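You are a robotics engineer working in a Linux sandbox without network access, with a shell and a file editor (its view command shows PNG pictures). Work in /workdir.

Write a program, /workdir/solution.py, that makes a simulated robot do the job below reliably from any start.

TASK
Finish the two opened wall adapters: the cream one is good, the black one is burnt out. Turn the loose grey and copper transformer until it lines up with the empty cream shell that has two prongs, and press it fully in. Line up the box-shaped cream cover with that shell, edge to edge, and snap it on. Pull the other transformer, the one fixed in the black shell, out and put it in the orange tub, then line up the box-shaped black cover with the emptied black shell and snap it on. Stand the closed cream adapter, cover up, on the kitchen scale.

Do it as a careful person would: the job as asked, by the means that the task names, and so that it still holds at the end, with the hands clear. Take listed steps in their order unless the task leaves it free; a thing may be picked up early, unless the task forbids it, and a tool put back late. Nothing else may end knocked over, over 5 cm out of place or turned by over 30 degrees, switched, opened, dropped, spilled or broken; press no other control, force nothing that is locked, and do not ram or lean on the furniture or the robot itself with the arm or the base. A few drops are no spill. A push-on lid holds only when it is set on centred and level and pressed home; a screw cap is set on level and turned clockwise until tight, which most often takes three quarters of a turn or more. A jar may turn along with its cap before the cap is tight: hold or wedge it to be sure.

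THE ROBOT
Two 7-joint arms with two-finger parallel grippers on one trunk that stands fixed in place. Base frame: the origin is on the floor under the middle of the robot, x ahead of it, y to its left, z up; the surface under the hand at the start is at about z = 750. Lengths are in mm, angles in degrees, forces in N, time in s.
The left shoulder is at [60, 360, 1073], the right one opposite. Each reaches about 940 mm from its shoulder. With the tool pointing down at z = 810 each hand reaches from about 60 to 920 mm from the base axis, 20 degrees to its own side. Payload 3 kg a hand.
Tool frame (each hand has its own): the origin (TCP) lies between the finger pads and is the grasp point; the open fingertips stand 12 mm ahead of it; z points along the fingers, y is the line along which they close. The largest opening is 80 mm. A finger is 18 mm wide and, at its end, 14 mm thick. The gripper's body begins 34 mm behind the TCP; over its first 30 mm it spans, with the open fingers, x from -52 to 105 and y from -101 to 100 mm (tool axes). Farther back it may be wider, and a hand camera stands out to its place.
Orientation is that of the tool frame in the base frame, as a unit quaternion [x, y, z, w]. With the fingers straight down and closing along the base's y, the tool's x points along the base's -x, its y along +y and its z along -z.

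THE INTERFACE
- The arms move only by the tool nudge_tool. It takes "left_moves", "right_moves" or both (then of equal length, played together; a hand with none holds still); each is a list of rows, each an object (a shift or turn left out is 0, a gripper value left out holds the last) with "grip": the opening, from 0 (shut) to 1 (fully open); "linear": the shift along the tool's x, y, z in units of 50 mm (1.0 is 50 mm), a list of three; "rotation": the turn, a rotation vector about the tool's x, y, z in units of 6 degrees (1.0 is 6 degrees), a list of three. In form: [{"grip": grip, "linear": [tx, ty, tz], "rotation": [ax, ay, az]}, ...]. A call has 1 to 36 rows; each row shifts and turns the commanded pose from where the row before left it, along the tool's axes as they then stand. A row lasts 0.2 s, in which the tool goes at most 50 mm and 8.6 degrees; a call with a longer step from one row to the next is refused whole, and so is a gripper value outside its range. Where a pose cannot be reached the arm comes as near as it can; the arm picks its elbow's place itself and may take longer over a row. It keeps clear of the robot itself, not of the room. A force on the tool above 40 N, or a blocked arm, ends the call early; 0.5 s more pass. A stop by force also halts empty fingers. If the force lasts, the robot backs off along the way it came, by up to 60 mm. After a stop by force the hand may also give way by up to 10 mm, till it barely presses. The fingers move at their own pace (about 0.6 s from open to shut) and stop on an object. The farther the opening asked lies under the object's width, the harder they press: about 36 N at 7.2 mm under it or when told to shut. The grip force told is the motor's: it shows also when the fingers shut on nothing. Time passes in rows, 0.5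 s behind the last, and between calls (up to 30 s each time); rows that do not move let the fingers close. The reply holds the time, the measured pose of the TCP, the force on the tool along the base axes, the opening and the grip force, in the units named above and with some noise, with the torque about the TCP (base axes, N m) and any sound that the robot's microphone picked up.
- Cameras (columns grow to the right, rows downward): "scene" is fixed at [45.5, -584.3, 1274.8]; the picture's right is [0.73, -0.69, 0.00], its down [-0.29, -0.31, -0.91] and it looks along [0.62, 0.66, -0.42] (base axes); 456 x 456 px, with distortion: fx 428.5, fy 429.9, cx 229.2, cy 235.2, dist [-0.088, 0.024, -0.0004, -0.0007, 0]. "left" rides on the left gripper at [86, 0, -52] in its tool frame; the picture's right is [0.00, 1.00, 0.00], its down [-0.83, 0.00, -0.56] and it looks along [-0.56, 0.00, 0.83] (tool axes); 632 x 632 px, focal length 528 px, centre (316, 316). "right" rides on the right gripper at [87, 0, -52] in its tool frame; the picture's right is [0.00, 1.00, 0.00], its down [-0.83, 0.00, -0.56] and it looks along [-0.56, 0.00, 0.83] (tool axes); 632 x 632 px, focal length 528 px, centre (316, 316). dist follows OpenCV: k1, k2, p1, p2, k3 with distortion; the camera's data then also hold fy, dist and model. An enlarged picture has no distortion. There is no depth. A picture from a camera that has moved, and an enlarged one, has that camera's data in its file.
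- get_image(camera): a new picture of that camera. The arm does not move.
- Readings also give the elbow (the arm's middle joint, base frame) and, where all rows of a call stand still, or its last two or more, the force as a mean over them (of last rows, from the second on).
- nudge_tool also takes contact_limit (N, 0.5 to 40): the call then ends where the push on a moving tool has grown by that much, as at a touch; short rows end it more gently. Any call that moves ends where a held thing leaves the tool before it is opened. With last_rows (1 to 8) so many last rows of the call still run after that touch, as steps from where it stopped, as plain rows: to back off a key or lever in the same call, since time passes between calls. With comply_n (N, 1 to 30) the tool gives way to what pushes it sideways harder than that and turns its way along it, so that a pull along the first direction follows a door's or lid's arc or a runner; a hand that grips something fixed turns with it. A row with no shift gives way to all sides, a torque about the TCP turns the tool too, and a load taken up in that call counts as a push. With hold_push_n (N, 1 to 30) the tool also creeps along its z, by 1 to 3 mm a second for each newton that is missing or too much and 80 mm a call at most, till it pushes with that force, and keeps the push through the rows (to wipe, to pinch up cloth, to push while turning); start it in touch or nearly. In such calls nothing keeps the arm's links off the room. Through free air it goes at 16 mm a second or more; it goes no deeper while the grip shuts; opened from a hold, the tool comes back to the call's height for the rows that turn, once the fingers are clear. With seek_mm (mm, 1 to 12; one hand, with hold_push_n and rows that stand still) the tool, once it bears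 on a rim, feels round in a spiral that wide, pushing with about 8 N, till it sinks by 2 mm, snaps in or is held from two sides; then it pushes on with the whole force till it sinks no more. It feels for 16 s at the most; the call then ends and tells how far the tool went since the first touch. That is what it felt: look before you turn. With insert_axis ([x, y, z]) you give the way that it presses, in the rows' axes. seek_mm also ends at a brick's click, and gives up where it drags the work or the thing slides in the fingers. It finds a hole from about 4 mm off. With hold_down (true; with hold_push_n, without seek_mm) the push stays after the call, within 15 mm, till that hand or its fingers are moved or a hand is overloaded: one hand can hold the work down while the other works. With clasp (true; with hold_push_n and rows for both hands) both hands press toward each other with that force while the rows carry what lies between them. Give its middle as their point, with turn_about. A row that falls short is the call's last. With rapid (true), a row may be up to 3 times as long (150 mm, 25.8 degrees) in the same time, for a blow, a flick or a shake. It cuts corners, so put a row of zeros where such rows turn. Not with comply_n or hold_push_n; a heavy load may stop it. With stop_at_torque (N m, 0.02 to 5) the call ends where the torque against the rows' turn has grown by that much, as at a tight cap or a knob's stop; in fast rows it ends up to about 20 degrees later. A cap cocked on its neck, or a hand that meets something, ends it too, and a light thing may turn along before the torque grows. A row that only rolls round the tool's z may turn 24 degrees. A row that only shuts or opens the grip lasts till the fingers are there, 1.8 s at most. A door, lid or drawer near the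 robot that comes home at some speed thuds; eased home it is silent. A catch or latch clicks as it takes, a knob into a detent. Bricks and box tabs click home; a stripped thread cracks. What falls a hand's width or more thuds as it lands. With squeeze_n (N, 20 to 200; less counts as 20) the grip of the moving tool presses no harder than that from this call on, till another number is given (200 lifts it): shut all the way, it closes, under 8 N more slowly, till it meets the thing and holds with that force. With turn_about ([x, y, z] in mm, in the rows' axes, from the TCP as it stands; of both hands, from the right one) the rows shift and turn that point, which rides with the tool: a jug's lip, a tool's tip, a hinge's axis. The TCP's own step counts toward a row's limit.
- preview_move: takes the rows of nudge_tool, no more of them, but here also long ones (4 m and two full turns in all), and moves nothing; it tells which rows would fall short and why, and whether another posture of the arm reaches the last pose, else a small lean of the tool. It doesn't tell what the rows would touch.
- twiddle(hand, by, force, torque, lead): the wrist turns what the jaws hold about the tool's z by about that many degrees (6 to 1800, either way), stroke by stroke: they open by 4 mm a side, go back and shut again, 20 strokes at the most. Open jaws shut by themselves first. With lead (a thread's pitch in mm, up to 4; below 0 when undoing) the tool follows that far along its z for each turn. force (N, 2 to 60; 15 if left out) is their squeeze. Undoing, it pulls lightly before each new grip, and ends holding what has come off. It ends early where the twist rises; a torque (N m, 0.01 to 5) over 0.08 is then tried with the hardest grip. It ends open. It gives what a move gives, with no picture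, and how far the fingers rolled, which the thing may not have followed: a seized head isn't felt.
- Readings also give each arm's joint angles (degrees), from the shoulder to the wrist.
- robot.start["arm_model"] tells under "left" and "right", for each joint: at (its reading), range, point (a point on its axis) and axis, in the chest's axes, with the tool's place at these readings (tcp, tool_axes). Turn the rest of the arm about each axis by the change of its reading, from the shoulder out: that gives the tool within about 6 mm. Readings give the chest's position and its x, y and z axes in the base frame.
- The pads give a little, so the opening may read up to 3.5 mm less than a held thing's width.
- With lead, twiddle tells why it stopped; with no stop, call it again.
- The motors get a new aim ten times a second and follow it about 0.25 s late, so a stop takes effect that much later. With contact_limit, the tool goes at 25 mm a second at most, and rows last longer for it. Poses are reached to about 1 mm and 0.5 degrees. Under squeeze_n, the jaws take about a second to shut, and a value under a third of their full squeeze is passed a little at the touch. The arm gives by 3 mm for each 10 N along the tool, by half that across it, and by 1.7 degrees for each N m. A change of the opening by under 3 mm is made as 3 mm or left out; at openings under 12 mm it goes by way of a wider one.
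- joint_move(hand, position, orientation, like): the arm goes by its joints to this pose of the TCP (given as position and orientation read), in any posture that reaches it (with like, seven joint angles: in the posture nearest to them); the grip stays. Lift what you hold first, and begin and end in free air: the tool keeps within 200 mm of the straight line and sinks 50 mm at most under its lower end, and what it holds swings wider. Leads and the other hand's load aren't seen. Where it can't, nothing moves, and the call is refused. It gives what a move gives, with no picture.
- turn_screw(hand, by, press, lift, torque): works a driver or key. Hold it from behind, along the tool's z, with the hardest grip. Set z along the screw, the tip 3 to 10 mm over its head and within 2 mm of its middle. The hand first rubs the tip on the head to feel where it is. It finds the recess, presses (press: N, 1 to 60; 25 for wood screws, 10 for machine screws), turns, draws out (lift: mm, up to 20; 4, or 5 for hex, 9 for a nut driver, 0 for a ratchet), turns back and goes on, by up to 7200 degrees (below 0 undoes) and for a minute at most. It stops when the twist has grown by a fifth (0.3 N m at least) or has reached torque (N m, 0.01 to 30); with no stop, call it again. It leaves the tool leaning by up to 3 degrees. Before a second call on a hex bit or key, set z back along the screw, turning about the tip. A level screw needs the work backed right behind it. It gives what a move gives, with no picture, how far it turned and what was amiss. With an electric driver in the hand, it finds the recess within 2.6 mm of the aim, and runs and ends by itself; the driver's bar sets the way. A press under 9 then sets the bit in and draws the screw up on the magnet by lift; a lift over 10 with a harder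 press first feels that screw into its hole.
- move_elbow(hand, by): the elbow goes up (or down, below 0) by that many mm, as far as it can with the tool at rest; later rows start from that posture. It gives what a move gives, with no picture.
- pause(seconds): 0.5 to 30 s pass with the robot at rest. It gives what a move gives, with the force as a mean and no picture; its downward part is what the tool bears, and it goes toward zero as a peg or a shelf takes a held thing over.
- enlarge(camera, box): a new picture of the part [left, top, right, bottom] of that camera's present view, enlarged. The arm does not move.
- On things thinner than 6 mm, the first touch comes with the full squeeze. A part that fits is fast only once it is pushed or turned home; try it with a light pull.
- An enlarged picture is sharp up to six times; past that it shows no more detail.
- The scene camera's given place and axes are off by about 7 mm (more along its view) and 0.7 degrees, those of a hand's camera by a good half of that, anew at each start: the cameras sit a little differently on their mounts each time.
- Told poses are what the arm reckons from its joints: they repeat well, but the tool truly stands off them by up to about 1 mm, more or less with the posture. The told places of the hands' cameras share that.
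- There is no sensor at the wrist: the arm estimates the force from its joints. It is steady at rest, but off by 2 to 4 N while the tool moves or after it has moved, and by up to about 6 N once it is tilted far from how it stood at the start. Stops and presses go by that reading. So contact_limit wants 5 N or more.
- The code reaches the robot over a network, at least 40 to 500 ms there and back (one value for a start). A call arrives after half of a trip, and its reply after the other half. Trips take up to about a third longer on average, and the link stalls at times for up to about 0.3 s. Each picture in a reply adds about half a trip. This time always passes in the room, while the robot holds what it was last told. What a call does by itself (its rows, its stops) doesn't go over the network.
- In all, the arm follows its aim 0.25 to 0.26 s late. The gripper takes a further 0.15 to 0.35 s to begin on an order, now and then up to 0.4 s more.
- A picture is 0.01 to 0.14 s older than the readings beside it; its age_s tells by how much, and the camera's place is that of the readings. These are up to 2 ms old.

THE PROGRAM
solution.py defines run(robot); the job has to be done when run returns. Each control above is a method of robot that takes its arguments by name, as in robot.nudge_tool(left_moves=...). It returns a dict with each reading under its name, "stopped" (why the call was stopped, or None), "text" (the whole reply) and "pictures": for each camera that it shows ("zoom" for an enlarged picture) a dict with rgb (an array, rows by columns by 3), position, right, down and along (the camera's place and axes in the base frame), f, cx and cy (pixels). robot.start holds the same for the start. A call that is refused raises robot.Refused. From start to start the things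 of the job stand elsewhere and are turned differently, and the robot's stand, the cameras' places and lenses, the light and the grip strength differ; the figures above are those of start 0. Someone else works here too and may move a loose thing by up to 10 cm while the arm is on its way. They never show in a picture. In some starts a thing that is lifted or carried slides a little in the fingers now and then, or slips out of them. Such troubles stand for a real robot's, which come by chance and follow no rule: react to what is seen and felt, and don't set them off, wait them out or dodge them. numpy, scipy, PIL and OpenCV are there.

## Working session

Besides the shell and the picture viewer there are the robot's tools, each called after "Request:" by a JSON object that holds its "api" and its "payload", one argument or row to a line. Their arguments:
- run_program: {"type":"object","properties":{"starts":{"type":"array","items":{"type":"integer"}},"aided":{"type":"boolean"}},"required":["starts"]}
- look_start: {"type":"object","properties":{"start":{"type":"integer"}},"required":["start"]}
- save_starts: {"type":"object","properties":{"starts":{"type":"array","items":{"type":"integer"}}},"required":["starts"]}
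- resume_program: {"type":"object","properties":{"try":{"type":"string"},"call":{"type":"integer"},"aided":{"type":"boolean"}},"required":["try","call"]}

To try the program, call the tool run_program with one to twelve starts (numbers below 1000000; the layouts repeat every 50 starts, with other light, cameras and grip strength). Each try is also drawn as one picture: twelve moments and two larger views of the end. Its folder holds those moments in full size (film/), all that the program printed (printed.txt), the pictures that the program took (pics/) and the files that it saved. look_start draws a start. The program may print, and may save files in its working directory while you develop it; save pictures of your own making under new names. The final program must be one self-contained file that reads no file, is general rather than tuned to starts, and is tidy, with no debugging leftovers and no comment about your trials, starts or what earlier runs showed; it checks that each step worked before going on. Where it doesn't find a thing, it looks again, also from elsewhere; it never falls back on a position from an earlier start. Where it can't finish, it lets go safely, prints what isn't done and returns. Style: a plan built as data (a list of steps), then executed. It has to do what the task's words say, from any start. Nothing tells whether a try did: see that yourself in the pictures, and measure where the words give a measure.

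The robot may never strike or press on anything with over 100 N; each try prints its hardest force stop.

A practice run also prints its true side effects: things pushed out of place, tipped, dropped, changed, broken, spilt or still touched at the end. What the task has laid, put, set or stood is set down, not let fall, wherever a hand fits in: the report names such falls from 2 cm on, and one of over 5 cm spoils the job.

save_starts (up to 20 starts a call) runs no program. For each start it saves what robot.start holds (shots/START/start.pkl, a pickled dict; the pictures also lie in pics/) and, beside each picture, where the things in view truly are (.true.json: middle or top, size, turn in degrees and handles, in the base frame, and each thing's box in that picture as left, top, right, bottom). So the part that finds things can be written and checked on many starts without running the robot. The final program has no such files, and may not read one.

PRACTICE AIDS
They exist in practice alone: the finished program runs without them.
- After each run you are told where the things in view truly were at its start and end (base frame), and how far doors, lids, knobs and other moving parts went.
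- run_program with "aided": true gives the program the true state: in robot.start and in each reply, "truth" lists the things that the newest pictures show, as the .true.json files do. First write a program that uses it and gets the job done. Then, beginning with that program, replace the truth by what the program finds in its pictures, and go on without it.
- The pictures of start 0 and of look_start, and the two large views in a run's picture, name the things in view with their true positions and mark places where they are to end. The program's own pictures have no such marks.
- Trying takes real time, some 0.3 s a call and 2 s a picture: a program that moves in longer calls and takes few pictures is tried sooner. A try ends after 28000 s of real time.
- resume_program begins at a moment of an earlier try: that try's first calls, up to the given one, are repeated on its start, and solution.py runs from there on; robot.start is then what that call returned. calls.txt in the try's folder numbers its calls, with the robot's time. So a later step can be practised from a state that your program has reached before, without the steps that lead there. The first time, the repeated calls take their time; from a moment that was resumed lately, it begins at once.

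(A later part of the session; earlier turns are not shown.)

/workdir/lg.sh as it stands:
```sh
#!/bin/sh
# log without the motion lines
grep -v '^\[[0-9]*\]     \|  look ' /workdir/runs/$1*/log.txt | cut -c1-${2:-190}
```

```bash
cd /workdir && cat src/e_bench.py src/f_worker.py
```

```text
# ---------------------------------------------------------------------------------------- bench

@dataclass(frozen=True)
class Grip:
    height: float    # of the grasp point over the thing's underside
    width: float     # between the shut fingers
    opening: float   # on the way in and out


@dataclass(eq=False)
class Thing:
    name: str
    shape: Shape
    enough: float                # the least score at which a match is believed
    grip: Grip = None
    pose: np.ndarray = None
    astray: bool = False         # it has to be looked for before a hand goes near


def new_thing(name, pose=None):
    by_transformer, by_cover, by_both = Grip(42, 44, 58), Grip(20, 59.5, 72), Grip(36, 60, 72)
    kinds = {
        "tub": (TUB, 0.62),
        "scale": (SCALE, 0.62),
        "loose transformer": (TRANSFORMER, 0.62, Grip(39, 44, 58)),
        "burnt transformer": (TRANSFORMER, 0.62, Grip(39, 44, 58)),
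        "cream cover": (CREAM_COVER, 0.76, by_cover),
        "black cover": (BLACK_COVER, 0.58, by_cover),
        "cream shell": (CREAM_SHELL, 0.72, Grip(17, 62, 76)),
        "black shell": (BLACK_SHELL, 0.40, Grip(17, 62, 76)),
        "open cream adapter": (CREAM_SHELL.joined(TRANSFORMER, TRANSFORMER_SEAT, False), 0.65, by_transformer),
        "open black adapter": (BLACK_SHELL.joined(TRANSFORMER, TRANSFORMER_SEAT), 0.60, by_transformer),
        "cream adapter": (CREAM_SHELL.joined(CREAM_COVER, COVER_SEAT), 0.65, by_both),
        "black adapter": (BLACK_SHELL.joined(BLACK_COVER, COVER_SEAT), 0.55, by_both)}
    return Thing(name, *kinds[name], pose=pose)


@dataclass
class Goal:
    """Where a thing may be set down: (cost, pose) pairs in a base thing's frame, or in the robot's.

    Until it is almost there, the thing is lowered beside its place by the lead-in.
    """
    places: list
    base: Thing = None
    lead_in: tuple = (0.0, 0.0)

    def poses(self):
        frame = self.base.pose if self.base else np.eye(4)
        return [(cost, frame @ place) for cost, place in self.places]


CELL = 2.0
MAP_X, MAP_Y = np.arange(100, 1100, CELL), np.arange(-700, 700, CELL)
CLUTTER_HEIGHT = 32.0


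def cells(points):
    """The (column, row) of the bench's maps under each point."""
    index = np.rint((points[:, :2] - [MAP_X[0], MAP_Y[0]]) / CELL).astype(np.int32)
    return np.clip(index, 0, [len(MAP_X) - 1, len(MAP_Y) - 1]).astype(np.int32)


def under(grid, points):
    columns, rows = cells(points).T
    return grid[rows, columns]


def widened(grid, margin):
    size = 2 * int(margin / CELL) + 1
    return cv2.dilate(grid, cv2.getStructuringElement(cv2.MORPH_ELLIPSE, (size, size)))


def depth_in(heights, points):
    """How far the deepest of some points lies under a height map; negative if all are over it."""
    return (under(heights, points) - points[:, 2]).max()


class Bench:
    """What is known to lie on the table: the job's things, and a map of the other clutter."""

    def __init__(self):
        self.things = {}
        self.clutter = np.zeros((len(MAP_Y), len(MAP_X)), np.uint8)
        self.work_area = None

    def add(self, name, pose, instead_of=()):
        for thing in instead_of:
            del self.things[thing.name]
        self.things[name] = new_thing(name, pose)
        return self.things[name]

    def others(self, *things):
        return [(thing.shape, thing.pose) for thing in self.things.values() if thing not in things and not thing.astray]

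    def note_clutter(self, view):
        """Mark the fine bright detail that none of the job's loose things explains."""
        fixed = [thing for thing in self.things.values() if not thing.grip]
        shown, seen = view.plan_view(MAP_X, MAP_Y, TABLE + 12, CELL, self.others(*fixed))
        seen = cv2.erode(seen.astype(np.uint8), np.ones((5, 5))) > 0
        detail = cv2.morphologyEx(np.log(shown + 15), cv2.MORPH_TOPHAT, np.ones((5, 5))).max(2)
        busy = cv2.GaussianBlur((detail > 0.2).astype(np.float32), (0, 0), 2.5) > 0.1
        self.clutter[seen] = busy[seen]

    def heights(self, *without):
        """The height map of the known things."""
        heights = np.full(self.clutter.shape, TABLE, np.float32)
        for shape, pose in self.others(*without):
            layer = np.zeros_like(heights)
            for solid in sorted(shape.solids, key=lambda s: transform(pose, s.corners)[:, 2].max()):
                for piece, level in ((solid, max), (solid.cavity, min))[:2 if solid.cavity else 1]:
                    corners = transform(pose, piece.corners)
                    cv2.fillConvexPoly(layer, cv2.convexHull(cells(corners)), level(corners[:, 2]))
            heights = np.maximum(heights, layer)
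        return heights

    def room(self, thing):
        """How far each cell is from the nearest clutter or other thing."""
        free = (self.heights(thing) <= TABLE) & (self.clutter == 0)
        return cv2.distanceTransform(free.astype(np.uint8), cv2.DIST_L2, 5) * CELL

    def open_spots(self, thing):
        """Points of the work area where a thing has room at any turn: (cost, point), the best first."""
        points = np.array([(x, y, TABLE) for x in MAP_X[::15] for y in MAP_Y[::15]
                           if cv2.pointPolygonTest(self.work_area, (x, y), True) > -20])
        spare = under(self.room(thing), points) - np.linalg.norm(thing.shape.corners[:, :2], axis=1).max()
        costs = np.maximum(0, 50 - spare) / 25 + np.linalg.norm(points[:, :2] - thing.pose[:2, 3], axis=1) / 200
        return [(costs[i], points[i]) for i in costs.argsort() if spare[i] > 8]


# ------------------------------------------------------------------------------------- handling

HOVER = 65.0   # the hand looks at a thing from this far behind its grasp
SURVEY = [(430, 400, 30), (430, 140, 30), (600, 130, 15), (590, 390, 15)]   # camera x, y and tilt


class Worker:
    """Looks for things, picks them up, sets them down and presses them."""

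    def __init__(self, robot):
        self.arms = Arms(robot)
        self.bench = Bench()
        self.survey_views = []
        self.homes = {}

    # Moving about

    def travel(self, hand, goal):
        """Move to a pose over the top of everything, after the other hand has made way."""
        other = self.arms.other(hand)
        if not other.load and goal is not hand.rest:
            self.rest(other)
        points = gripper_frame(80)
        floor = TABLE + CLUTTER_HEIGHT * np.maximum(self.bench.clutter, not hand.load)
        if hand.load:
            outline = box_frame(list(zip(hand.load.shape.low, hand.load.shape.high)))
            points = np.vstack([gripper_frame(round(hand.opening)), transform(invert(hand.hold), outline)])
        heights = widened(np.maximum(self.bench.heights(hand.load), floor).astype(np.float32), 12) + 18
        path = hand.path(goal, 15)
        lifts = np.array([depth_in(heights, transform(pose, points)) for pose in path])
        level = max(pose[2, 3] + lift for pose, lift in zip(path, lifts)) if lifts.max() > 0 else TABLE
        if level > hand.pose[2, 3] + 2:
            hand.move(shift(z=level - hand.pose[2, 3]) @ hand.pose)
        drop = max(0.0, level - goal[2, 3])
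        hand.move(shift(z=drop) @ goal)
        if drop > 2 and hand.move(goal, touch=10):
            hand.move(shift(z=drop) @ goal)
            raise Trouble("the hand met something on its way down")

    def rest(self, hand):
        if not within(hand.pose, hand.rest, 30, 10):
            self.travel(hand, hand.rest)

    def view_from(self, hand, pose):
        if not hand.load and hand.opening < 79:
            hand.set_opening(80)
        self.travel(hand, pose)
        return hand.look()

    # Finding things

    def survey(self):
        """Pictures of the whole bench, one after another."""
        for hand in self.arms.hands:
            for x, y, tilt in SURVEY:
                camera = shift(x, -hand.side * y, TABLE + 450)
                yield hand, self.view_from(hand, camera @ pointing_down(0, tilt) @ shift(*-hand.lens[:3, 3]))

    def overlooks(self, thing):
        """Pictures from well above a thing's last place, one after another and from different sides."""
        hands = [hand for hand in self.arms.hands if hand.load] or self.arms.hands
        point = [*thing.pose[:2, 3], TABLE + 20]
        options = [(hand.strain(pose) + ((tilt - 30) / 25) ** 2 + abs(roll - hand.roll(hand.pose)) / 300, hand, pose)
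                   for hand in hands for roll in range(-60, 181, 30) for tilt in (30, 15, 0)
                   for pose in [hand.facing(point, 360, roll, tilt)]]
        for _ in range(2):
            cost, hand, pose = min(options, key=lambda option: option[0], default=(np.inf, None, None))
            if cost == np.inf:
                return
            yield hand, self.view_from(hand, pose)
            options = [option for option in options if apart(option[2], pose)[1] > 80]

    def recognise(self, view, thing):
        """Find a standing thing in a picture, first near its last pose; tells whether it is there."""
        others = self.bench.others(thing)
        match = examine_both_ways(view, thing.shape, thing.pose, others, doubt=0.03)
        if match.visible < 0.25 or match.score < thing.enough - 0.1:
            match = None
        if not match or match.score < thing.enough + 0.1:
            for lead in search([view], thing.shape, shift(z=TABLE), others)[:1]:
                found = examine(view, thing.shape, lead.pose, others)
                if lead.score > thing.enough and (not match or found.score > match.score + 0.03):
                    match = found
        if match:
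            thing.pose, thing.astray = match.pose, False
        return bool(match)

    def adjust(self, view, thing):
        """Follow a small shift of a thing that may be half hidden."""
        match = examine(view, thing.shape, thing.pose, self.bench.others(thing), ranges=(3.0, 3.0, 3.0))
        if match.score > thing.enough:
            thing.pose = match.pose

    def find(self, thing):
        """Look for a thing from above its last place and then all over; gives the picture that shows it."""
        loaded = any(hand.load for hand in self.arms.hands)
        if thing.astray:
            thing.pose = shift(*thing.pose[:2, 3], TABLE) @ turn(z=heading(thing.pose))
        for _, view in itertools.chain(self.overlooks(thing), () if loaded else self.survey()):
            if self.recognise(view, thing):
                return view
        thing.astray = True
        raise Trouble(f"the {thing.name} is not to be seen")

    def check_load(self, hand, view):
        """Measure how the held thing sits in the fingers."""
        thing = hand.load
        others = self.bench.others(thing)
        options = dict(coarse=SLIDING, fine=ALL_FREEDOMS)
        match = examine(view, thing.shape, thing.pose, others, ranges=(2.0, 2.0, 3.0), **options)
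        to_grip = shift(z=thing.grip.height)
        for y, z, angle in itertools.product((0, -10, 10), (0, -10), (0, -20, 20)):
            if match.score > thing.enough + 0.1:
                break
            slid = thing.pose @ to_grip @ twist((0, y, z, angle, 0, 0)) @ invert(to_grip)
            found = examine(view, thing.shape, slid, others, ranges=(6.0, 6.0, 10.0), **options)
            if found.score > match.score + 0.04:
                match = found
        if match.score < thing.enough - 0.1:
            raise Trouble(f"the {thing.name} does not sit properly in the fingers")
        thing.pose, hand.hold = match.pose, invert(match.pose) @ hand.pose

    # Choosing grasps and places

    def judge(self, thing):
        """A function that gives the cost of putting a hand's gripper at a pose by this thing."""
        heights = widened(self.bench.heights(thing), 4)

        def cost(hand, tool, opening=thing.grip.opening):
            back = tool @ shift(z=-HOVER)
            strain = max(hand.strain(tool), hand.strain(back))
            if strain == np.inf:
                return strain
            points = transform(tool, gripper_frame(opening))
            if max(depth_in(heights, points - step * tool[:3, 2]) for step in (0, 25)) > -2:
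                return np.inf
            return strain + 3 * under(self.bench.clutter, points[points[:, 2] < TABLE + CLUTTER_HEIGHT]).any()

        return cost

    def grasps(self, thing):
        """The ways to take a thing: (hand, the tool's pose in the thing's frame, cost)."""
        return [(hand, shift(z=thing.grip.height) @ pointing_down(yaw, tilt), (tilt / 20) ** 2)
                for hand in self.arms.hands for yaw in (90, -90) for tilt in (0, -15, 15, -30, 30)]

    def grasp_costs(self, thing, places):
        """For each (cost, pose) of a thing and each grasp, the cost of holding it there that way."""
        cost, grasps = self.judge(thing), self.grasps(thing)
        return np.array([[extra + own + cost(hand, pose @ hold) for hand, hold, own in grasps]
                         for extra, pose in places]).reshape(len(places), len(grasps))

    def open_places(self, thing, count=30):
        return [(cost, shift(*point) @ turn(z=yaw)) for cost, point in self.bench.open_spots(thing)[:count]
                for yaw in range(0, 360, 30)]

    def stopovers(self, thing, goal):
        """Places on the table from which a new grasp gets a thing to its goal."""
        onward = self.grasp_costs(thing, goal.poses()).min(0, initial=np.inf)
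        places = self.open_places(thing)
        costs = (self.grasp_costs(thing, places) + onward).min(1, initial=np.inf)
        return Goal([(cost, pose) for cost, (_, pose) in zip(costs, places) if cost < np.inf])

    def best_place(self, hand, goal):
        """The place of a goal to which the hand gets its load most easily, or None."""
        cost = self.judge(hand.load)
        options = [(extra + cost(hand, place @ hand.hold) + hand.effort(place @ hand.hold), place)
                   for extra, place in goal.poses()]
        total, place = min(options, key=lambda option: option[0], default=(np.inf, None))
        return place if total < np.inf else None

    # Picking up and setting down

    def close_on(self, hand, thing, hold, opening, width):
        """Look at a thing, go in and shut the fingers on it; False if it lies elsewhere than thought."""
        expected = thing.pose
        self.travel(hand, expected @ hold @ shift(z=-HOVER))
        hand.set_opening(opening)
        if self.arms.other(hand).load is not thing and not self.recognise(hand.look(), thing):
            self.find(thing)
        if not within(thing.pose, expected, 10, 8) or not within(hand.pose, expected @ hold, HOVER + 10, 5):
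            return False
        tool = thing.pose @ hold
        hand.move(tool @ shift(z=-35))
        blocked = hand.move(tool, touch=8)
        if not blocked:
            hand.set_opening(0)
        if blocked or abs(hand.opening - width) > 4.5:
            self.withdraw(hand, opening)
            raise Trouble(f"the fingers did not get hold of the {thing.name}")
        missed = (invert(tool) @ hand.pose)[:3, 3]
        hand.load, hand.hold = thing, hold @ shift(missed[0], 0, missed[2])
        thing.pose = hand.pose @ invert(hand.hold)
        return True

    def withdraw(self, hand, opening):
        """Open the fingers and back away along them."""
        hand.load = None
        hand.set_opening(opening)
        hand.move(hand.pose @ shift(z=-HOVER), pace=20)

    def take(self, thing, goal):
        """Grip a thing in the way that best suits its goal; gives the hand, or None to plan anew."""
        if thing.astray:
            self.find(thing)
        here = self.grasp_costs(thing, [(0, thing.pose)])[0]
        if here.min() == np.inf:
            self.drag_free(thing)
            return None
        total = here + self.grasp_costs(thing, goal.poses()).min(0, initial=np.inf)
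        if total.min() == np.inf:
            total = here + self.grasp_costs(thing, self.stopovers(thing, goal).places).min(0, initial=np.inf)
        if total.min() == np.inf:
            raise Trouble(f"no way was found to get the {thing.name} to its place")
        hand, hold, _ = self.grasps(thing)[total.argmin()]
        return hand if self.close_on(hand, thing, hold, thing.grip.opening, thing.grip.width) else None

    def line_up(self, hand, goal):
        """Bring the held thing just over the best place of a goal, by sight; gives that place or None."""
        sighted = not (goal.base and goal.base.grip)
        for _ in range(7):
            place = self.best_place(hand, goal)
            if place is None:
                return None
            tool = place @ hand.hold
            self.travel(hand, shift(z=38) @ tool if sighted else shift(z=60) @ tool @ shift(x=-22))
            view = hand.look()
            self.check_load(hand, view)
            if sighted:
                if within(place @ hand.hold, tool, 4, 4):
                    return place
            else:
                expected = goal.base.pose
                if not self.recognise(view, goal.base):
                    self.find(goal.base)
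                sighted = within(goal.base.pose, expected, 10, 8) and within(view.tool, hand.pose, 5, 5)
        raise Trouble(f"the {hand.load.name} could not be lined up")

    def lower(self, hand, place, lead_in):
        """Lower the held thing by feel; tells whether it has come to rest at the height of its place."""
        tool, beside = place @ hand.hold, place @ shift(*lead_in) @ hand.hold
        hand.move(shift(z=hand.pose[2, 3] - tool[2, 3]) @ beside)
        touched = (hand.move(shift(z=7) @ beside, touch=7) or hand.move(shift(z=5) @ tool, touch=7)
                   or hand.move(shift(z=-10) @ tool, pace=2, touch=6))
        return touched and abs(hand.load.pose[2, 3] - place[2, 3]) < 4

    def put(self, hand, goal):
        """Set the held thing down at a goal and look at it there; False if this grasp cannot."""
        thing = hand.load
        for _ in range(3):
            place = self.line_up(hand, goal)
            if place is None:
                return False
            if self.lower(hand, place, goal.lead_in):
                self.withdraw(hand, thing.grip.opening)
                thing.pose = place
                view = hand.look()
                if not self.recognise(view, thing):
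                    self.find(thing)
                elif goal.base and goal.base.grip:
                    self.adjust(view, goal.base)
                return True
            hand.move(shift(z=35) @ hand.pose)
        raise Trouble(f"the {thing.name} does not come to rest at the right height")

    def carry(self, thing, goal):
        """Get a thing to a goal, by way of the table where one grasp does not do."""
        for _ in range(6):
            hand = next((hand for hand in self.arms.hands if hand.load is thing), None) or self.take(thing, goal)
            if hand is None:
                continue
            if self.put(hand, goal):
                return
            if not self.put(hand, self.stopovers(thing, goal)):
                break
        raise Trouble(f"the {thing.name} could not be brought to its place")

    def free_hands(self):
        """Set down whatever is held."""
        for hand in self.arms.hands:
            if hand.load and not self.put(hand, Goal(self.open_places(hand.load))):
                raise Trouble(f"there is no room to set the {hand.load.name} down")

    # Working with shut fingers

    def touch_top(self, thing):
        """Rest the shut fingertips on the middle of a thing; gives the hand and its force reading before."""
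        cost = self.judge(thing)
        top = thing.pose @ shift(z=thing.shape.high[2] + 12.5)
        options = [(cost(hand, tool, 0) + apart(hand.pose, tool)[1] / 90 + apart(hand.pose, tool)[0] / 200, hand, tool)
                   for hand in self.arms.hands for yaw in range(0, 360, 90) for tool in [top @ pointing_down(yaw)]]
        total, hand, tool = min(options, key=lambda option: option[0])
        if total == np.inf:
            raise Trouble(f"the top of the {thing.name} is out of reach")
        self.travel(hand, shift(z=25) @ tool)
        hand.set_opening(0)
        hand.move(shift(z=8) @ tool)
        unloaded = hand.force
        if not hand.move(shift(z=-8) @ tool, pace=2, touch=6) or abs(hand.pose[2, 3] - tool[2, 3]) > 4:
            hand.move(shift(z=HOVER) @ tool)
            thing.astray = True
            raise Trouble(f"the top of the {thing.name} was not felt where it should be")
        return hand, unloaded

    def press(self, thing, slide, snapped):
        """Slide a thing a little by its top and press it down, harder and harder, until it has snapped home.

        The arm is steered against its drift under the load. At full force it feels round in a small circle.
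        """
        hand, unloaded = self.touch_top(thing)
        spot = hand.pose[:2, 3] + slide
        stages = [(spot, force) for force in (7, 7, 11, 15, 19, 23, 27, 30, 32, 32)]
        stages += [(spot + 2.5 * np.array([np.cos(a), np.sin(a)]), 32) for a in np.arange(9) * np.pi / 4]
        for aim, force in stages:
            felt = hand.force - unloaded
            if snapped() and felt[2] > 12:
                break
            step = [*aim - hand.pose[:2, 3] + felt[:2] / 4, max((felt[2] - force) / 2.8, -4)]
            hand.move(shift(*step) @ hand.pose, touch=30)
        hand.move(shift(z=HOVER) @ hand.pose, pace=10)

    def drag_free(self, thing):
        """Slide a thing that the fingers cannot get round into the open, by its top."""
        room = self.bench.room(thing)
        outline = transform(thing.pose, box_frame(list(zip(thing.shape.low, thing.shape.high))))
        ways = [length * np.array([np.cos(a), np.sin(a), 0]) for length in (50, 90) for a in np.arange(16) * np.pi / 8]
        ways = [way for way in ways if all(under(room, outline + f * way).min() > 2 for f in (0.3, 0.6, 1))]
        places = [(np.linalg.norm(way) / 50 - cv2.pointPolygonTest(self.bench.work_area, thing.pose[:2, 3] + way[:2], True) / 50,
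                   shift(*0.8 * way) @ thing.pose) for way in ways]
        costs = self.grasp_costs(thing, places).min(1, initial=np.inf)
        if costs.min(initial=np.inf) == np.inf:
            raise Trouble(f"the fingers cannot get round the {thing.name}")
        way = ways[costs.argmin()]
        hand, _ = self.touch_top(thing)
        hand.move(shift(*way) @ hand.pose, pace=6)
        hand.move(shift(z=HOVER) @ hand.pose)
        thing.pose = shift(*way) @ thing.pose
        self.find(thing)
```

```bash
cd /workdir && cat src/g_job.py src/z_dev.py vt.py
```

```text
# ------------------------------------------------------------------------------------------ job

def identify(views, names, others):
    """Share the best matches out among the named things, so that no two claim the same object."""
    matches = sorted([(match, row) for row, thing in enumerate(map(new_thing, names))
                      for match in search(views, thing.shape, shift(z=TABLE), others) if match.score >= thing.enough],
                     key=lambda pair: -pair[0].score)
    sites, claims = [], {}
    for match, row in matches:
        column = next((i for i, site in enumerate(sites) if within(site, match.pose, 40, 181)), len(sites))
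        sites[column:column + 1] = sites[column:column + 1] or [match.pose]
        claims.setdefault((row, column), match)
    scores = np.zeros((len(names), len(sites)))
    for key, match in claims.items():
        scores[key] = match.score
    return {names[row]: claims[row, column].pose
            for row, column in zip(*linear_sum_assignment(scores, maximize=True)) if (row, column) in claims}


def find_things(worker, groups):
    """Find each group of things in turn in pictures of the whole bench."""
    bench = worker.bench
    bench.things.clear()
    worker.survey_views = list(worker.survey())
    for names in groups:
        found = identify([view for _, view in worker.survey_views], names, bench.others())
        for name in names:
            if name not in found:
                raise Trouble(f"the {name} is not to be seen")
            bench.add(name, found[name])


def map_bench(worker):
    """With the cameras checked, measure the things again in the first pictures, and map the clutter."""
    bench = worker.bench
    for hand, view in worker.survey_views:
        view.remount(hand.mount)
    for thing in bench.things.values():
        matches = [examine_both_ways(view, thing.shape, thing.pose, bench.others(thing), ranges=(12.0, 12.0, 5.0))
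                   for _, view in worker.survey_views]
        best = max(matches, key=lambda match: match.score * min(1.0, 0.3 + 0.8 * match.visible))
        if best.score > thing.enough and best.visible > 0.5:
            thing.pose = best.pose
    for _, view in worker.survey_views:
        bench.note_clutter(view)
    loose = [thing.pose[:2, 3] for thing in bench.things.values() if thing.grip]
    bench.work_area = cv2.convexHull(np.array(loose, np.float32))


# Distance, wrist roll, tilt and sideways shift of the views that check a camera.
STANDS = [(170, -70, 0, 0), (300, -10, 25, -105), (300, -10, 25, 105), (230, 50, -10, 0), (160, 110, 10, 0),
          (200, 170, 34, 0)]


def check_camera(worker, hand, thing):
    """Learn how a hand's camera sits on its mount, from all round one thing."""
    hand, thing = getattr(worker.arms, hand), worker.bench.things[thing]
    hand.mount = np.eye(4)
    worker.find(thing)
    point = thing.pose[:3, 3] + [0, 0, 25]
    poses = [hand.facing(point, *stand) @ shift(y=aside) for *stand, aside in STANDS]
    views = [worker.view_from(hand, pose) for pose in poses if hand.strain(pose) < np.inf]
    mount, pose, misfit = calibrated(views, thing.shape, thing.pose, worker.bench.others(thing))
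    if misfit > 1.0 or not within(mount, np.eye(4), 18, 3):
        raise Trouble(f"the pictures of the {thing.name} do not agree")
    hand.mount, thing.pose = mount, pose


def snap_on(worker, part, base, seat, lead_in, whole):
    """Set a part on its seat, check that it lies true, and press it until it snaps."""
    bench = worker.bench

    def snapped():
        return "snap" in worker.arms.sounds

    if whole not in bench.things:
        part, base = bench.things[part], bench.things[base]
        if not snapped():
            worker.carry(part, Goal([(0, seat)], base, lead_in))
            if not within(part.pose, base.pose @ seat, 4.5, 3.5):
                raise Trouble(f"the {part.name} does not lie true on the {base.name}")
            miss = (base.pose @ seat - part.pose)[:2, 3]
            worker.press(part, miss * (np.linalg.norm(miss) > 1.3), snapped)
        if not snapped():
            raise Trouble(f"the {part.name} did not snap home")
        bench.add(whole, base.pose, instead_of=(part, base))
    worker.find(bench.things[whole])


HOLDING = shift(0, -14, 17) @ pointing_down(90, -28)   # the two tools, in the open adapter's frame
PULLING = shift(0, 10, 39) @ pointing_down(90, 55)
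OFF_SEAT = shift(2, -7)


def pulling_places(worker, adapter):
    """Where the adapter may stand for one hand to hold its shell while the other pulls."""
    cost = worker.judge(adapter)
    spots = [(0, adapter.pose[:3, 3])] + [(2 + extra, point) for extra, point in worker.bench.open_spots(adapter)]
    places = [(extra + abs(yaw + 55) / 30, shift(*point) @ turn(z=yaw)) for extra, point in spots for yaw in range(-55, 0, 15)]
    places = [(extra + pulling_cost(worker, cost, pose), pose) for extra, pose in places]
    return [place for place in places if place[0] < np.inf]


def pulling_cost(worker, cost, pose):
    return cost(worker.arms.right, pose @ HOLDING, 80) + cost(worker.arms.left, pose @ PULLING, 64)


def pull_apart(worker, adapter):
    """Hold the shell down with one hand, pull the transformer out of its seat, and rest it beside that."""
    holder, puller = worker.arms.hands
    if not worker.close_on(holder, adapter, HOLDING, 80, 62):
        raise Trouble(f"the {adapter.name} has moved")
    standing = adapter.pose
    try:
        if not worker.close_on(puller, adapter, PULLING, 64, 45):
            raise Trouble(f"the {adapter.name} has moved")
        unloaded, slack = holder.force[2], puller.force[2]
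        holder.move(shift(z=-4) @ holder.pose, touch=30)
        for _ in range(20):
            if "pop" in worker.arms.sounds or slack - puller.force[2] > 33:
                break
            if holder.force[2] - unloaded < 29:
                holder.move(shift(z=-1) @ holder.pose, touch=30)
            puller.move(shift(z=1.2) @ puller.pose, touch=30)
        if "pop" not in worker.arms.sounds:
            raise Trouble("the transformer did not come loose")
        beside = standing @ OFF_SEAT @ puller.hold
        puller.move(shift(z=6) @ beside, touch=15)
        puller.move(shift(z=-6) @ beside, pace=2, touch=6)
    finally:
        for hand, opening in ((puller, 64), (holder, 80)):
            if hand.load:
                worker.withdraw(hand, opening)
        adapter.pose = standing


def pull_out(worker, whole, part, base):
    """Stand the open adapter where both hands reach it, and pull its transformer loose."""
    bench = worker.bench
    if whole in bench.things:
        adapter = bench.things[whole]
        if "pop" not in worker.arms.sounds:
            worker.find(adapter)
            worker.homes.setdefault("black adapter", adapter.pose)
            if not (-60 < heading(adapter.pose) < 0 and pulling_cost(worker, worker.judge(adapter), adapter.pose) < 6):
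                worker.carry(adapter, Goal(pulling_places(worker, adapter)))
            pull_apart(worker, adapter)
        bench.add(base, adapter.pose, instead_of=[adapter])
        bench.add(part, adapter.pose @ OFF_SEAT @ TRANSFORMER_SEAT)
    worker.find(bench.things[part])


def put_in_tub(worker, thing, tub):
    """Set a thing on a free part of the tub's floor."""
    bench = worker.bench
    thing, tub = bench.things[thing], bench.things[tub]
    bench.note_clutter(worker.find(tub))
    outline = np.array(list(itertools.product(range(-28, 29, 4), range(-30, 41, 4), [0])), float)
    places = [shift(x, y, TUB_FLOOR) @ turn(z=yaw) for x in (-30, -15, 0, 15, 30) for y in (-45, -22, 0, 22, 45) for yaw in range(0, 360, 90)]
    costs = [60 * under(bench.clutter, transform(tub.pose @ place, outline)).mean() + np.linalg.norm(place[:2, 3]) / 40 for place in places]
    worker.carry(thing, Goal(list(zip(costs, places)), tub))
    worker.find(tub)
    if (np.abs((invert(tub.pose) @ thing.pose)[:2, 3]) > (60, 75)).any():
        raise Trouble(f"the {thing.name} is not in the {tub.name}")


def put_back(worker, thing):
    """Return a thing to where it stood before it was worked on."""
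    thing, home = worker.bench.things[thing], worker.homes[thing]
    if not within(thing.pose, home, 20, 12):
        worker.carry(thing, Goal([(0, home)]))
    if not within(thing.pose, home, 20, 12):
        raise Trouble(f"the {thing.name} is not back in its place")


def weigh(worker, thing, scale):
    """Stand a thing on the middle of the scale's pan."""
    thing, scale = worker.bench.things[thing], worker.bench.things[scale]
    worker.find(scale)
    worker.carry(thing, Goal([(0, SCALE_PAN @ turn(z=yaw)) for yaw in range(0, 360, 15)], scale))
    worker.find(scale)
    if not within(thing.pose, scale.pose @ SCALE_PAN, 20, 181):
        raise Trouble(f"the {thing.name} is not on the middle of the {scale.name}")


def clear_hands(worker):
    for hand in worker.arms.hands:
        worker.rest(hand)


@dataclass(frozen=True)
class Step:
    words: str
    action: object
    arguments: dict = field(default_factory=dict)


PLAN = [
    Step("find the things", find_things, dict(groups=[
        ["tub", "scale", "open black adapter", "loose transformer", "cream cover", "cream shell"], ["black cover"]])),
    Step("check the left camera", check_camera, dict(hand="left", thing="black cover")),
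    Step("check the right camera", check_camera, dict(hand="right", thing="cream cover")),
    Step("map the bench", map_bench),
    Step("press the loose transformer into the cream shell", snap_on,
         dict(part="loose transformer", base="cream shell", seat=TRANSFORMER_SEAT, lead_in=(1.8, -2.5), whole="open cream adapter")),
    Step("snap the cream cover on", snap_on,
         dict(part="cream cover", base="open cream adapter", seat=COVER_SEAT, lead_in=(-1.5, 1.0), whole="cream adapter")),
    Step("pull the transformer out of the black shell", pull_out,
         dict(whole="open black adapter", part="burnt transformer", base="black shell")),
    Step("put that transformer in the orange tub", put_in_tub, dict(thing="burnt transformer", tub="tub")),
    Step("snap the black cover on", snap_on,
         dict(part="black cover", base="black shell", seat=COVER_SEAT, lead_in=(0, 0), whole="black adapter")),
    Step("stand the black adapter as it stood", put_back, dict(thing="black adapter")),
    Step("stand the cream adapter on the scale", weigh, dict(thing="cream adapter", scale="scale")),
    Step("take the hands away", clear_hands),
]
ATTEMPTS = 7


def perform(worker, step):
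    """Carry out one step, trying again after trouble; tells whether it is done."""
    worker.arms.sounds = ""
    for _ in range(ATTEMPTS):
        try:
            worker.free_hands()
            step.action(worker, **step.arguments)
            return True
        except Trouble as trouble:
            print(f"Trouble ({step.words}): {trouble}.")
    return False


def let_go(worker):
    """Lower anything still held until it rests, release it, and take the hands away."""
    for hand in worker.arms.hands:
        try:
            if hand.load:
                hand.move(shift(z=TABLE - 10 - hand.load.pose[2, 3]) @ hand.pose, pace=4, touch=6)
                worker.withdraw(hand, hand.load.grip.opening)
            worker.rest(hand)
        except Trouble as trouble:
            print(f"Trouble (let go): {trouble}.")


def run(robot):
    worker = Worker(robot)
    for number, step in enumerate(PLAN):
        if not perform(worker, step):
            let_go(worker)
            print("Not done: " + "; ".join(step.words for step in PLAN[number:]) + ".")
            return
    print("All steps are done.")


# ================================ development hooks (not in the final program)
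import pickle as _pk, time as _tm, traceback as _tb, builtins as _bi
_log = None; _S = dict(n=0, pic=0, truth=None, W=None, t=0)
def L(*a):
    _bi.print('[%d]' % _S['n'], *a, file=_log, flush=True)
def _f(p):
    return '(%.1f %.1f %.1f y%.1f l%.1f)' % (*p[:3, 3], heading(p), min(lean(p), 180 - lean(p)))
def _truth_pose(thing):
    n = thing.name; o = []
    for x in _S['truth'] or []:
        if 'centre' not in x or 'yaw' not in x: continue
        P = shift(*x['centre']) @ turn(z=x['yaw'])
        if 'transformer' in n and x['name'] == 'adapter transformer': o.append((P @ shift(3, -8, -19), x['tilt']))
        elif 'cover' in n and x['name'] == 'adapter cover': o.append((P @ shift(z=-15), x['tilt']))
        elif ('shell' in n or 'adapter' in n) and x['name'] == 'wall adapter': o.append((P @ shift(8, -6.5, -11), x['tilt']))
        elif n == 'tub' and x['name'] == 'copper tub': o.append((P @ shift(z=-32), x['tilt']))
        elif n == 'scale' and x['name'] == 'kitchen scale': o.append((P @ shift(z=-9), x['tilt']))
    if not o: return ''
    P, t = min(o, key=lambda q: apart(q[0], thing.pose)[0]); e = invert(P) @ thing.pose
    return 'ERR(%.1f %.1f %.1f y%.1f) tilt%s' % (*e[:3, 3], heading(e), t)
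_call = Arms.call
def call(self, control, **kw):
    r = _call(self, control, **kw); _S['n'] += 1
    if control == 'get_image': _S['truth'] = r.get('truth')
    else:
        _S['t'] = r.get('time')
        ex = [l[:170] for l in r['text'].split('\n') if not l.startswith(('left_', 'right_', 'time', 'chest')) and 'joints allow' not in l and 'so far' not in l]
        h = self.left if 'left_moves' in kw else self.right; rows = kw.get(h.name + '_moves', [])
        L('   ', h.name[0], len(rows), kw.get('contact_limit', ''), _f(h.pose), 'F', h.force.round(1).tolist(), 'w', h.opening, 'j7', r[h.name + '_joint angles'][6], ex or '')
    return r
Arms.call = call
_look = Hand.look
def look(self):
    v = _look(self); _S['pic'] += 1; v.number = _S['pic']
    _pk.dump(dict(rgb=v.rgb.astype(np.uint8), focal=v.focal, centre=v.centre, told=v.told, tool=v.tool, opening=v.opening, mount=self.mount, truth=_S['truth'], hand=self.name,
                  things={n: t.pose for n, t in _S['W'].bench.things.items()}, load=self.load and self.load.name), open('v%03d.pkl' % v.number, 'wb'))
    L('  look', self.name, 'v%03d' % v.number)
    return v
Hand.look = look
_examine = examine; _scores = []
def examine(*a, **k):
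    m = _examine(*a, **k); _scores.append('%.2f/%.1f' % (m.score, m.visible)); return m
_rec = Worker.recognise
def recognise(self, view, thing, *a, **k):
    _scores.clear(); t = _tm.time(); before = thing.pose; ok = _rec(self, view, thing, *a, **k)
    L('  REC v%03d' % view.number, thing.name, ok, _f(thing.pose), 'moved %.1f %.1f' % apart(before, thing.pose), _truth_pose(thing), ' '.join(_scores[:12]), '%.1fs' % (_tm.time() - t)); return ok
Worker.recognise = recognise
_chk = Worker.check_load
def check_load(self, hand, view):
    _scores.clear(); before = hand.load.pose; thing = hand.load
    try: return _chk(self, hand, view)
    finally:
        e = invert(before) @ thing.pose
        L('  LOAD v%03d' % view.number, thing.name, 'change', e[:3, 3].round(1), rotation_vector(e).round(1), _truth_pose(thing), ' '.join(_scores[:12]))
Worker.check_load = check_load
_cal = calibrated
def calibrated(*a):
    r = _cal(*a); L('  CAL', len(a[0]), r[0][:3, 3].round(1), rotation_vector(r[0]).round(2), _f(r[1]), 'misfit %.2f' % r[2]); return r
_ident = identify
def identify(*a):
    t = _tm.time(); r = _ident(*a); L('  IDENT', {n: _f(p) for n, p in r.items()}, '%.1fs' % (_tm.time() - t)); return r
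def print(*a):
    L('PRINT', *a); _bi.print(*a)
_perform = perform
def perform(worker, step):
    _S['W'] = worker; L('STEP', step.words, 't', _S['t'], 'cpu %.0f' % _tm.process_time())
    _pk.dump(worker.bench.clutter, open('clutter.pkl', 'wb'))
    return _perform(worker, step)
_run = run
def run(robot):
    global _log
    _log = open('log.txt', 'w'); t = _tm.time()
    try: _run(robot)
    except Exception:
        L(_tb.format_exc()); raise
    _bi.print('calls', _S['n'], 'pics', _S['pic'], 'robot s', _S['t'], 'real s', round(_tm.time() - t))
# offline helpers
import pickle,glob,time,sys
exec(''.join(open(f).read() for f in sorted(glob.glob('/workdir/src/[a-g]_*.py'))))
def loadview(f,mount=None):
    d=pickle.load(open(f,'rb')); p,R=d['pose']; T=np.eye(4); T[:3,:3]=R; T[:3,3]=p
    d.setdefault('last',{'left_position':p*0,'right_gripper_width':80})
    h='left' if np.allclose(d['last']['left_position'],p,atol=.5) else 'right'
    v=View(d['pic'],T,d['last'][h+'_gripper_width'],np.eye(4) if mount is None else mount); v.truth=d['truth']; v.h=h
    return v
def truths(truth):
    o=[]
    for x in truth or []:
        c=np.array(x.get('centre',x.get('top',[0,0,0])),float); n=x['name']
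        if n=='adapter transformer': o.append(('T',shift(*c)@turn(z=x['yaw'])@shift(3,-8,-19)))
        if n=='wall adapter': o.append(('S',shift(*c)@turn(z=x['yaw'])@shift(8,-6.5,-11)))
        if n=='adapter cover': o.append(('C',shift(*c)@turn(z=x['yaw'])@shift(0,0,-15)))
        if n=='copper tub': o.append(('tub',shift(*c)@turn(z=x['yaw'])@shift(0,0,-32)))
        if n=='kitchen scale': o.append(('scale',shift(*c)@turn(z=x['yaw'])@shift(0,0,-9)))
    return o
def overlay(v,items,crop=True,size=600,gain=1.,text=''):
    k=4; im=cv2.resize(np.clip(v.rgb[:,:,::-1]*gain,0,255).astype(np.uint8),None,fx=k,fy=k,interpolation=cv2.INTER_CUBIC); U=[]
    im[cv2.resize(v.open_view,None,fx=k,fy=k)<.5,0]+=40
    for shape,pose,others in items:
        try: o=Outline(v,shape,pose,others,1.)
        except Trouble: continue
        off,tr=o.peaks(); U.append(o.pixels)
        for p,a,f,t in zip(o.pixels,o.across,off,tr):
            q=(p+.5)*k; d=a[::-1]*[1,-1]*8
            cv2.line(im,tuple((q-d).astype(int)),tuple((q+d).astype(int)),(0,255,0) if t>0 and abs(f)<max(1,.5*o.scale) else (0,0,255),2)
    if crop and U:
        U=np.vstack(U)*k; c=(U.min(0)+U.max(0))/2; r=(U.max(0)-U.min(0)).max()*.62
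        im=cv2.getRectSubPix(im,(int(2*r),int(2*r)),(float(c[0]),float(c[1])))
    im=cv2.resize(im,(size,size),interpolation=cv2.INTER_AREA); cv2.putText(im,text,(4,16),0,.5,(0,255,255),1)
    return im
def sheet(ims,c=4,f='my/m.png'):
    ims=list(ims)
    while len(ims)%c: ims.append(ims[0]*0)
    cv2.imwrite(f,np.vstack([np.hstack(ims[i:i+c]) for i in range(0,len(ims),c)]))
def render(v,shape,pose,others=(),size=300,gain=1.):
    U=v.project(transform(pose,shape.corners)); c=(U.min(0)+U.max(0))/2; r=(U.max(0)-U.min(0)).max()*.58
    px=np.stack(np.meshgrid(*[np.linspace(a-r,a+r,size) for a in c]),-1)
    col=cast(v.origin,v.rays(px.reshape(-1,2)),[(shape,pose),*others])[1].reshape(size,size,3)
    return [np.clip(i[:,:,::-1]*gain,0,255).astype(np.uint8).copy() for i in (v.sample(px),col)]
def lv(run,n):
    d=pickle.load(open(glob.glob(f'/workdir/runs/{run}*/v{n:03d}.pkl')[0],'rb')); v=View.__new__(View)
    v.rgb=d['rgb'].astype(np.float32); v.focal,v.centre,v.told,v.tool,v.opening=[d[k] for k in ('focal','centre','told','tool','opening')]
    v.remount(d['mount']); v.d=d; v.things=d['things']; v.number=n; return v
def oth(v,*names): return [(new_thing(n).shape,p) for n,p in v.things.items() if n not in names]
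def show(run,items,c=4,size=480,gain=1.4):
    ims=[]
    for n,name in items:
        v=lv(run,n)
        if name is None: ims.append(overlay(v,[],False,size,gain,str(n))); continue
        name=v.d['load'] if name=='L' else name
        ims.append(overlay(v,[(new_thing(name).shape,v.things[name],oth(v,name))],False,size,gain,f'{n} {name}'))
    sheet(ims,c)

def tt(run,ns,r=80):
    for n in ns:
        v=lv(run,n); c=v.tool[:2,3]
        print(n,v.tool[:3,3].round(1),[(x['name'][-7:],x.get('centre',x.get('top')),x['yaw'],x.get('tilt')) for x in v.d['truth'] if 'adapter' in x['name'] and np.hypot(*np.subtract(x.get('centre',x.get('top'))[:2],c))<r])
```

```bash
cd /workdir && ls runs | tail -12 && ./lg.sh 023*_3 200 | tail -70
```

```text
020_start0
021_start1
021_start2
021_start3
021_start5
022_start1
023_start1
023_start2
023_start3
023_start5
023_start7
023_start8grep: /workdir/runs/023*_3*/log.txt: No such file or directory
```

```bash
cd /workdir && ./lg.sh 023_start3 200 | sed -n '/STEP pull/,$p'
```

```text
[114] STEP pull the transformer out of the black shell t 180.9 cpu 38
[117]   REC v033 open black adapter True (552.4 67.1 750.0 y-90.0 l0.0) moved 0.8 0.1 ERR(2.9 1.9 0.0 y-0.0) tilt0 0.84/0.9 0.73/0.9 0.1s
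[120]   REC v034 open black adapter True (551.8 68.7 750.0 y-90.1 l0.0) moved 1.7 0.1 ERR(1.3 1.3 0.0 y-0.1) tilt0 0.85/0.9 0.75/0.9 0.1s
[127]   LOAD v035 open black adapter change [ 2.2 -0.4  1.2] [ 0.  -2.6 -0.2] ERR(1.8 0.8 1.3 y0.4) tilt2 0.85/0.9
[134]   REC v036 open black adapter True (552.8 67.2 750.0 y-55.4 l0.0) moved 0.4 0.4 ERR(2.2 0.4 0.0 y-0.4) tilt0 0.84/0.9 0.72/0.9 0.1s
[138]   REC v037 open black adapter True (551.4 69.5 750.0 y-55.0 l0.0) moved 2.8 0.4 ERR(-0.6 0.6 0.0 y-0.0) tilt0 0.66/0.9 0.58/0.9 0.29/0.9 0.26/0.9 0.19/0.9 0.22/0.8 0.00/0.0 0.01/0.0 0.28/0.9 0.6
[167]   REC v038 burnt transformer True (548.5 60.7 753.0 y-55.4 l0.3) moved 3.2 0.4 ERR(3.1 0.6 -1.0 y-0.4) tilt0 0.89/0.9 0.75/0.9 0.1s
[167] STEP put that transformer in the orange tub t 256.4 cpu 40
[169]   REC v039 tub True (782.1 308.5 750.0 y-88.0 l0.0) moved 1.5 0.1 ERR(1.6 2.1 0.0 y0.0) tilt0 0.87/1.0 0.88/1.0 0.0s
[172]   REC v040 burnt transformer True (547.7 61.4 753.0 y-55.4 l0.3) moved 1.0 0.0 ERR(2.2 0.4 -1.0 y-0.4) tilt0 0.90/0.9 0.73/0.9 0.1s
[178] PRINT Trouble (put that transformer in the orange tub): the burnt transformer slipped out of the fingers.
[181]   REC v041 tub True (782.5 308.4 750.0 y-88.0 l0.0) moved 0.4 0.0 ERR(1.7 2.4 0.0 y-0.0) tilt0 0.88/1.0 0.89/1.0 0.0s
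[183]   REC v042 burnt transformer True (546.0 61.8 750.0 y-48.9 l0.0) moved 2.9 6.7 ERR(2.6 0.5 -4.0 y0.1) tilt0 0.87/0.9 0.79/0.9 0.1s
[186]   REC v043 burnt transformer True (543.8 61.1 750.0 y-49.0 l0.0) moved 2.3 0.1 ERR(1.7 -1.6 -4.0 y0.0) tilt0 0.67/0.9 0.56/0.9 0.25/0.8 0.27/0.8 0.06/0.8 0.09/0.8 0.19/0.8 0.22/0.7 0.28/0.8 0.5s
[194]   LOAD v044 burnt transformer change [0.  3.6 9.6] [-4.  -0.2 -1.6] ERR(-0.6 2.5 5.7 y-1.7) tilt0 0.61/0.9 0.70/0.7 0.33/0.9 0.43/0.9 0.54/0.9 0.27/0.9 0.49/0.9 0.41/0.9 0.41/0.7 0.55/0.8 0.40/0
[198]   LOAD v045 burnt transformer change [ 0.7 -2.1 -2.6] [-3.2 -3.8 -2.6] ERR(0.1 1.3 6.9 y-3.5) tilt8 0.62/0.8 0.65/0.9 0.46/0.7 0.42/0.9 0.65/0.9 0.37/0.8 0.43/0.9 0.37/0.7 0.22/0.4 0.44/0.6 0.26
[200]   LOAD v046 burnt transformer change [ 2.5  3.1 -2. ] [ 6.1 -3.1  2.5] ERR(1.7 4.7 4.4 y-0.5) tilt9 0.75/0.8
[202]   LOAD v047 burnt transformer change [ 1.  -1.5 -4. ] [ 2.2 -0.6  0.8] ERR(2.4 1.4 0.0 y-0.3) tilt2 0.80/0.9
[204]   LOAD v048 burnt transformer change [-0.3 -0.   0.2] [-0.  -0.1 -0. ] ERR(2.2 0.6 0.6 y0.1) tilt1 0.80/0.9
[211]   REC v049 burnt transformer True (609.5 -41.0 750.0 y-30.1 l0.0) moved 1.1 0.1 ERR(1.9 0.5 0.0 y-0.1) tilt0 0.91/0.9 0.73/0.9 0.1s
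[214]   REC v050 burnt transformer True (609.7 -41.0 750.0 y-30.0 l0.0) moved 0.2 0.1 ERR(2.2 0.6 0.0 y-0.0) tilt0 0.88/0.9 0.72/0.9 0.1s
[220] PRINT Trouble (put that transformer in the orange tub): the burnt transformer slipped out of the fingers.
[223]   REC v051 tub True (782.5 308.5 750.0 y-88.0 l0.0) moved 0.1 0.0 ERR(1.6 2.4 0.0 y0.0) tilt0 0.88/1.0 0.88/1.0 0.0s
[225]   REC v052 burnt transformer True (560.9 23.9 750.0 y59.8 l0.0) moved 103.3 80.2 ERR(1.4 18.6 0.0 y179.8) tilt180 0.30/0.8 0.32/0.9 0.67/0.9 0.80/0.9 0.20/0.9 0.27/0.9 0.30/0.9 0.32/0.9 0.81/0.9
[228]   REC v053 burnt transformer True (561.5 24.1 750.0 y59.9 l0.0) moved 0.6 0.1 ERR(1.0 19.0 0.0 y179.9) tilt180 0.75/0.9 0.76/0.9 0.1s
[234] PRINT Trouble (put that transformer in the orange tub): the fingers did not get hold of the burnt transformer.
[237]   REC v054 tub True (782.3 308.6 750.0 y-88.0 l0.0) moved 0.3 0.0 ERR(1.5 2.2 0.0 y-0.0) tilt0 0.87/1.0 0.86/1.0 0.0s
[240]   REC v055 burnt transformer True (561.2 23.4 750.0 y60.5 l0.0) moved 0.7 0.5 ERR(0.9 18.5 0.0 y-179.5) tilt180 0.75/0.9 0.77/0.9 0.1s
[246] PRINT Trouble (put that transformer in the orange tub): the fingers did not get hold of the burnt transformer.
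[249]   REC v056 tub True (782.4 308.6 750.0 y-88.0 l0.0) moved 0.1 0.0 ERR(1.4 2.3 0.0 y-0.0) tilt0 0.88/1.0 0.88/1.0 0.0s
[252]   REC v057 burnt transformer True (560.2 22.8 750.0 y60.8 l0.0) moved 1.2 0.4 ERR(0.7 18.2 0.0 y179.8) tilt180 0.77/0.9 0.78/0.9 0.1s
[258] PRINT Trouble (put that transformer in the orange tub): the fingers did not get hold of the burnt transformer.
[261]   REC v058 tub True (782.1 308.2 750.0 y92.0 l0.0) moved 0.6 180.0 ERR(1.9 2.0 0.0 y180.0) tilt0 0.85/1.0 0.88/1.0 0.0s
[264]   REC v059 burnt transformer True (559.5 21.5 750.0 y61.3 l0.0) moved 1.4 0.5 ERR(0.8 18.7 0.0 y-179.7) tilt180 0.76/0.9 0.77/0.9 0.1s
[270] PRINT Trouble (put that transformer in the orange tub): the fingers did not get hold of the burnt transformer.
[273]   REC v060 tub True (782.5 308.3 750.0 y92.0 l0.0) moved 0.4 0.0 ERR(1.8 2.4 0.0 y180.0) tilt0 0.89/1.0 0.88/1.0 0.0s
[276]   REC v061 burnt transformer True (540.6 -50.3 750.0 y-131.1 l0.0) moved 74.3 167.5 ERR(1.1 19.0 0.0 y-0.1) tilt180 0.09/0.9 0.05/0.9 0.64/0.9 0.68/0.9 0.32/0.9 0.33/0.9 0.24/0.9 0.16/0.8 0.66/0
[279]   REC v062 burnt transformer True (540.4 -49.6 750.0 y-131.2 l0.0) moved 0.7 0.0 ERR(0.7 18.4 0.0 y-0.2) tilt180 0.76/0.9 0.74/0.9 0.1s
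[285] PRINT Trouble (put that transformer in the orange tub): the fingers did not get hold of the burnt transformer.
[286] PRINT Not done: put that transformer in the orange tub; snap the black cover on; stand the black adapter as it stood; stand the cream adapter on the scale; take the hands away.
```

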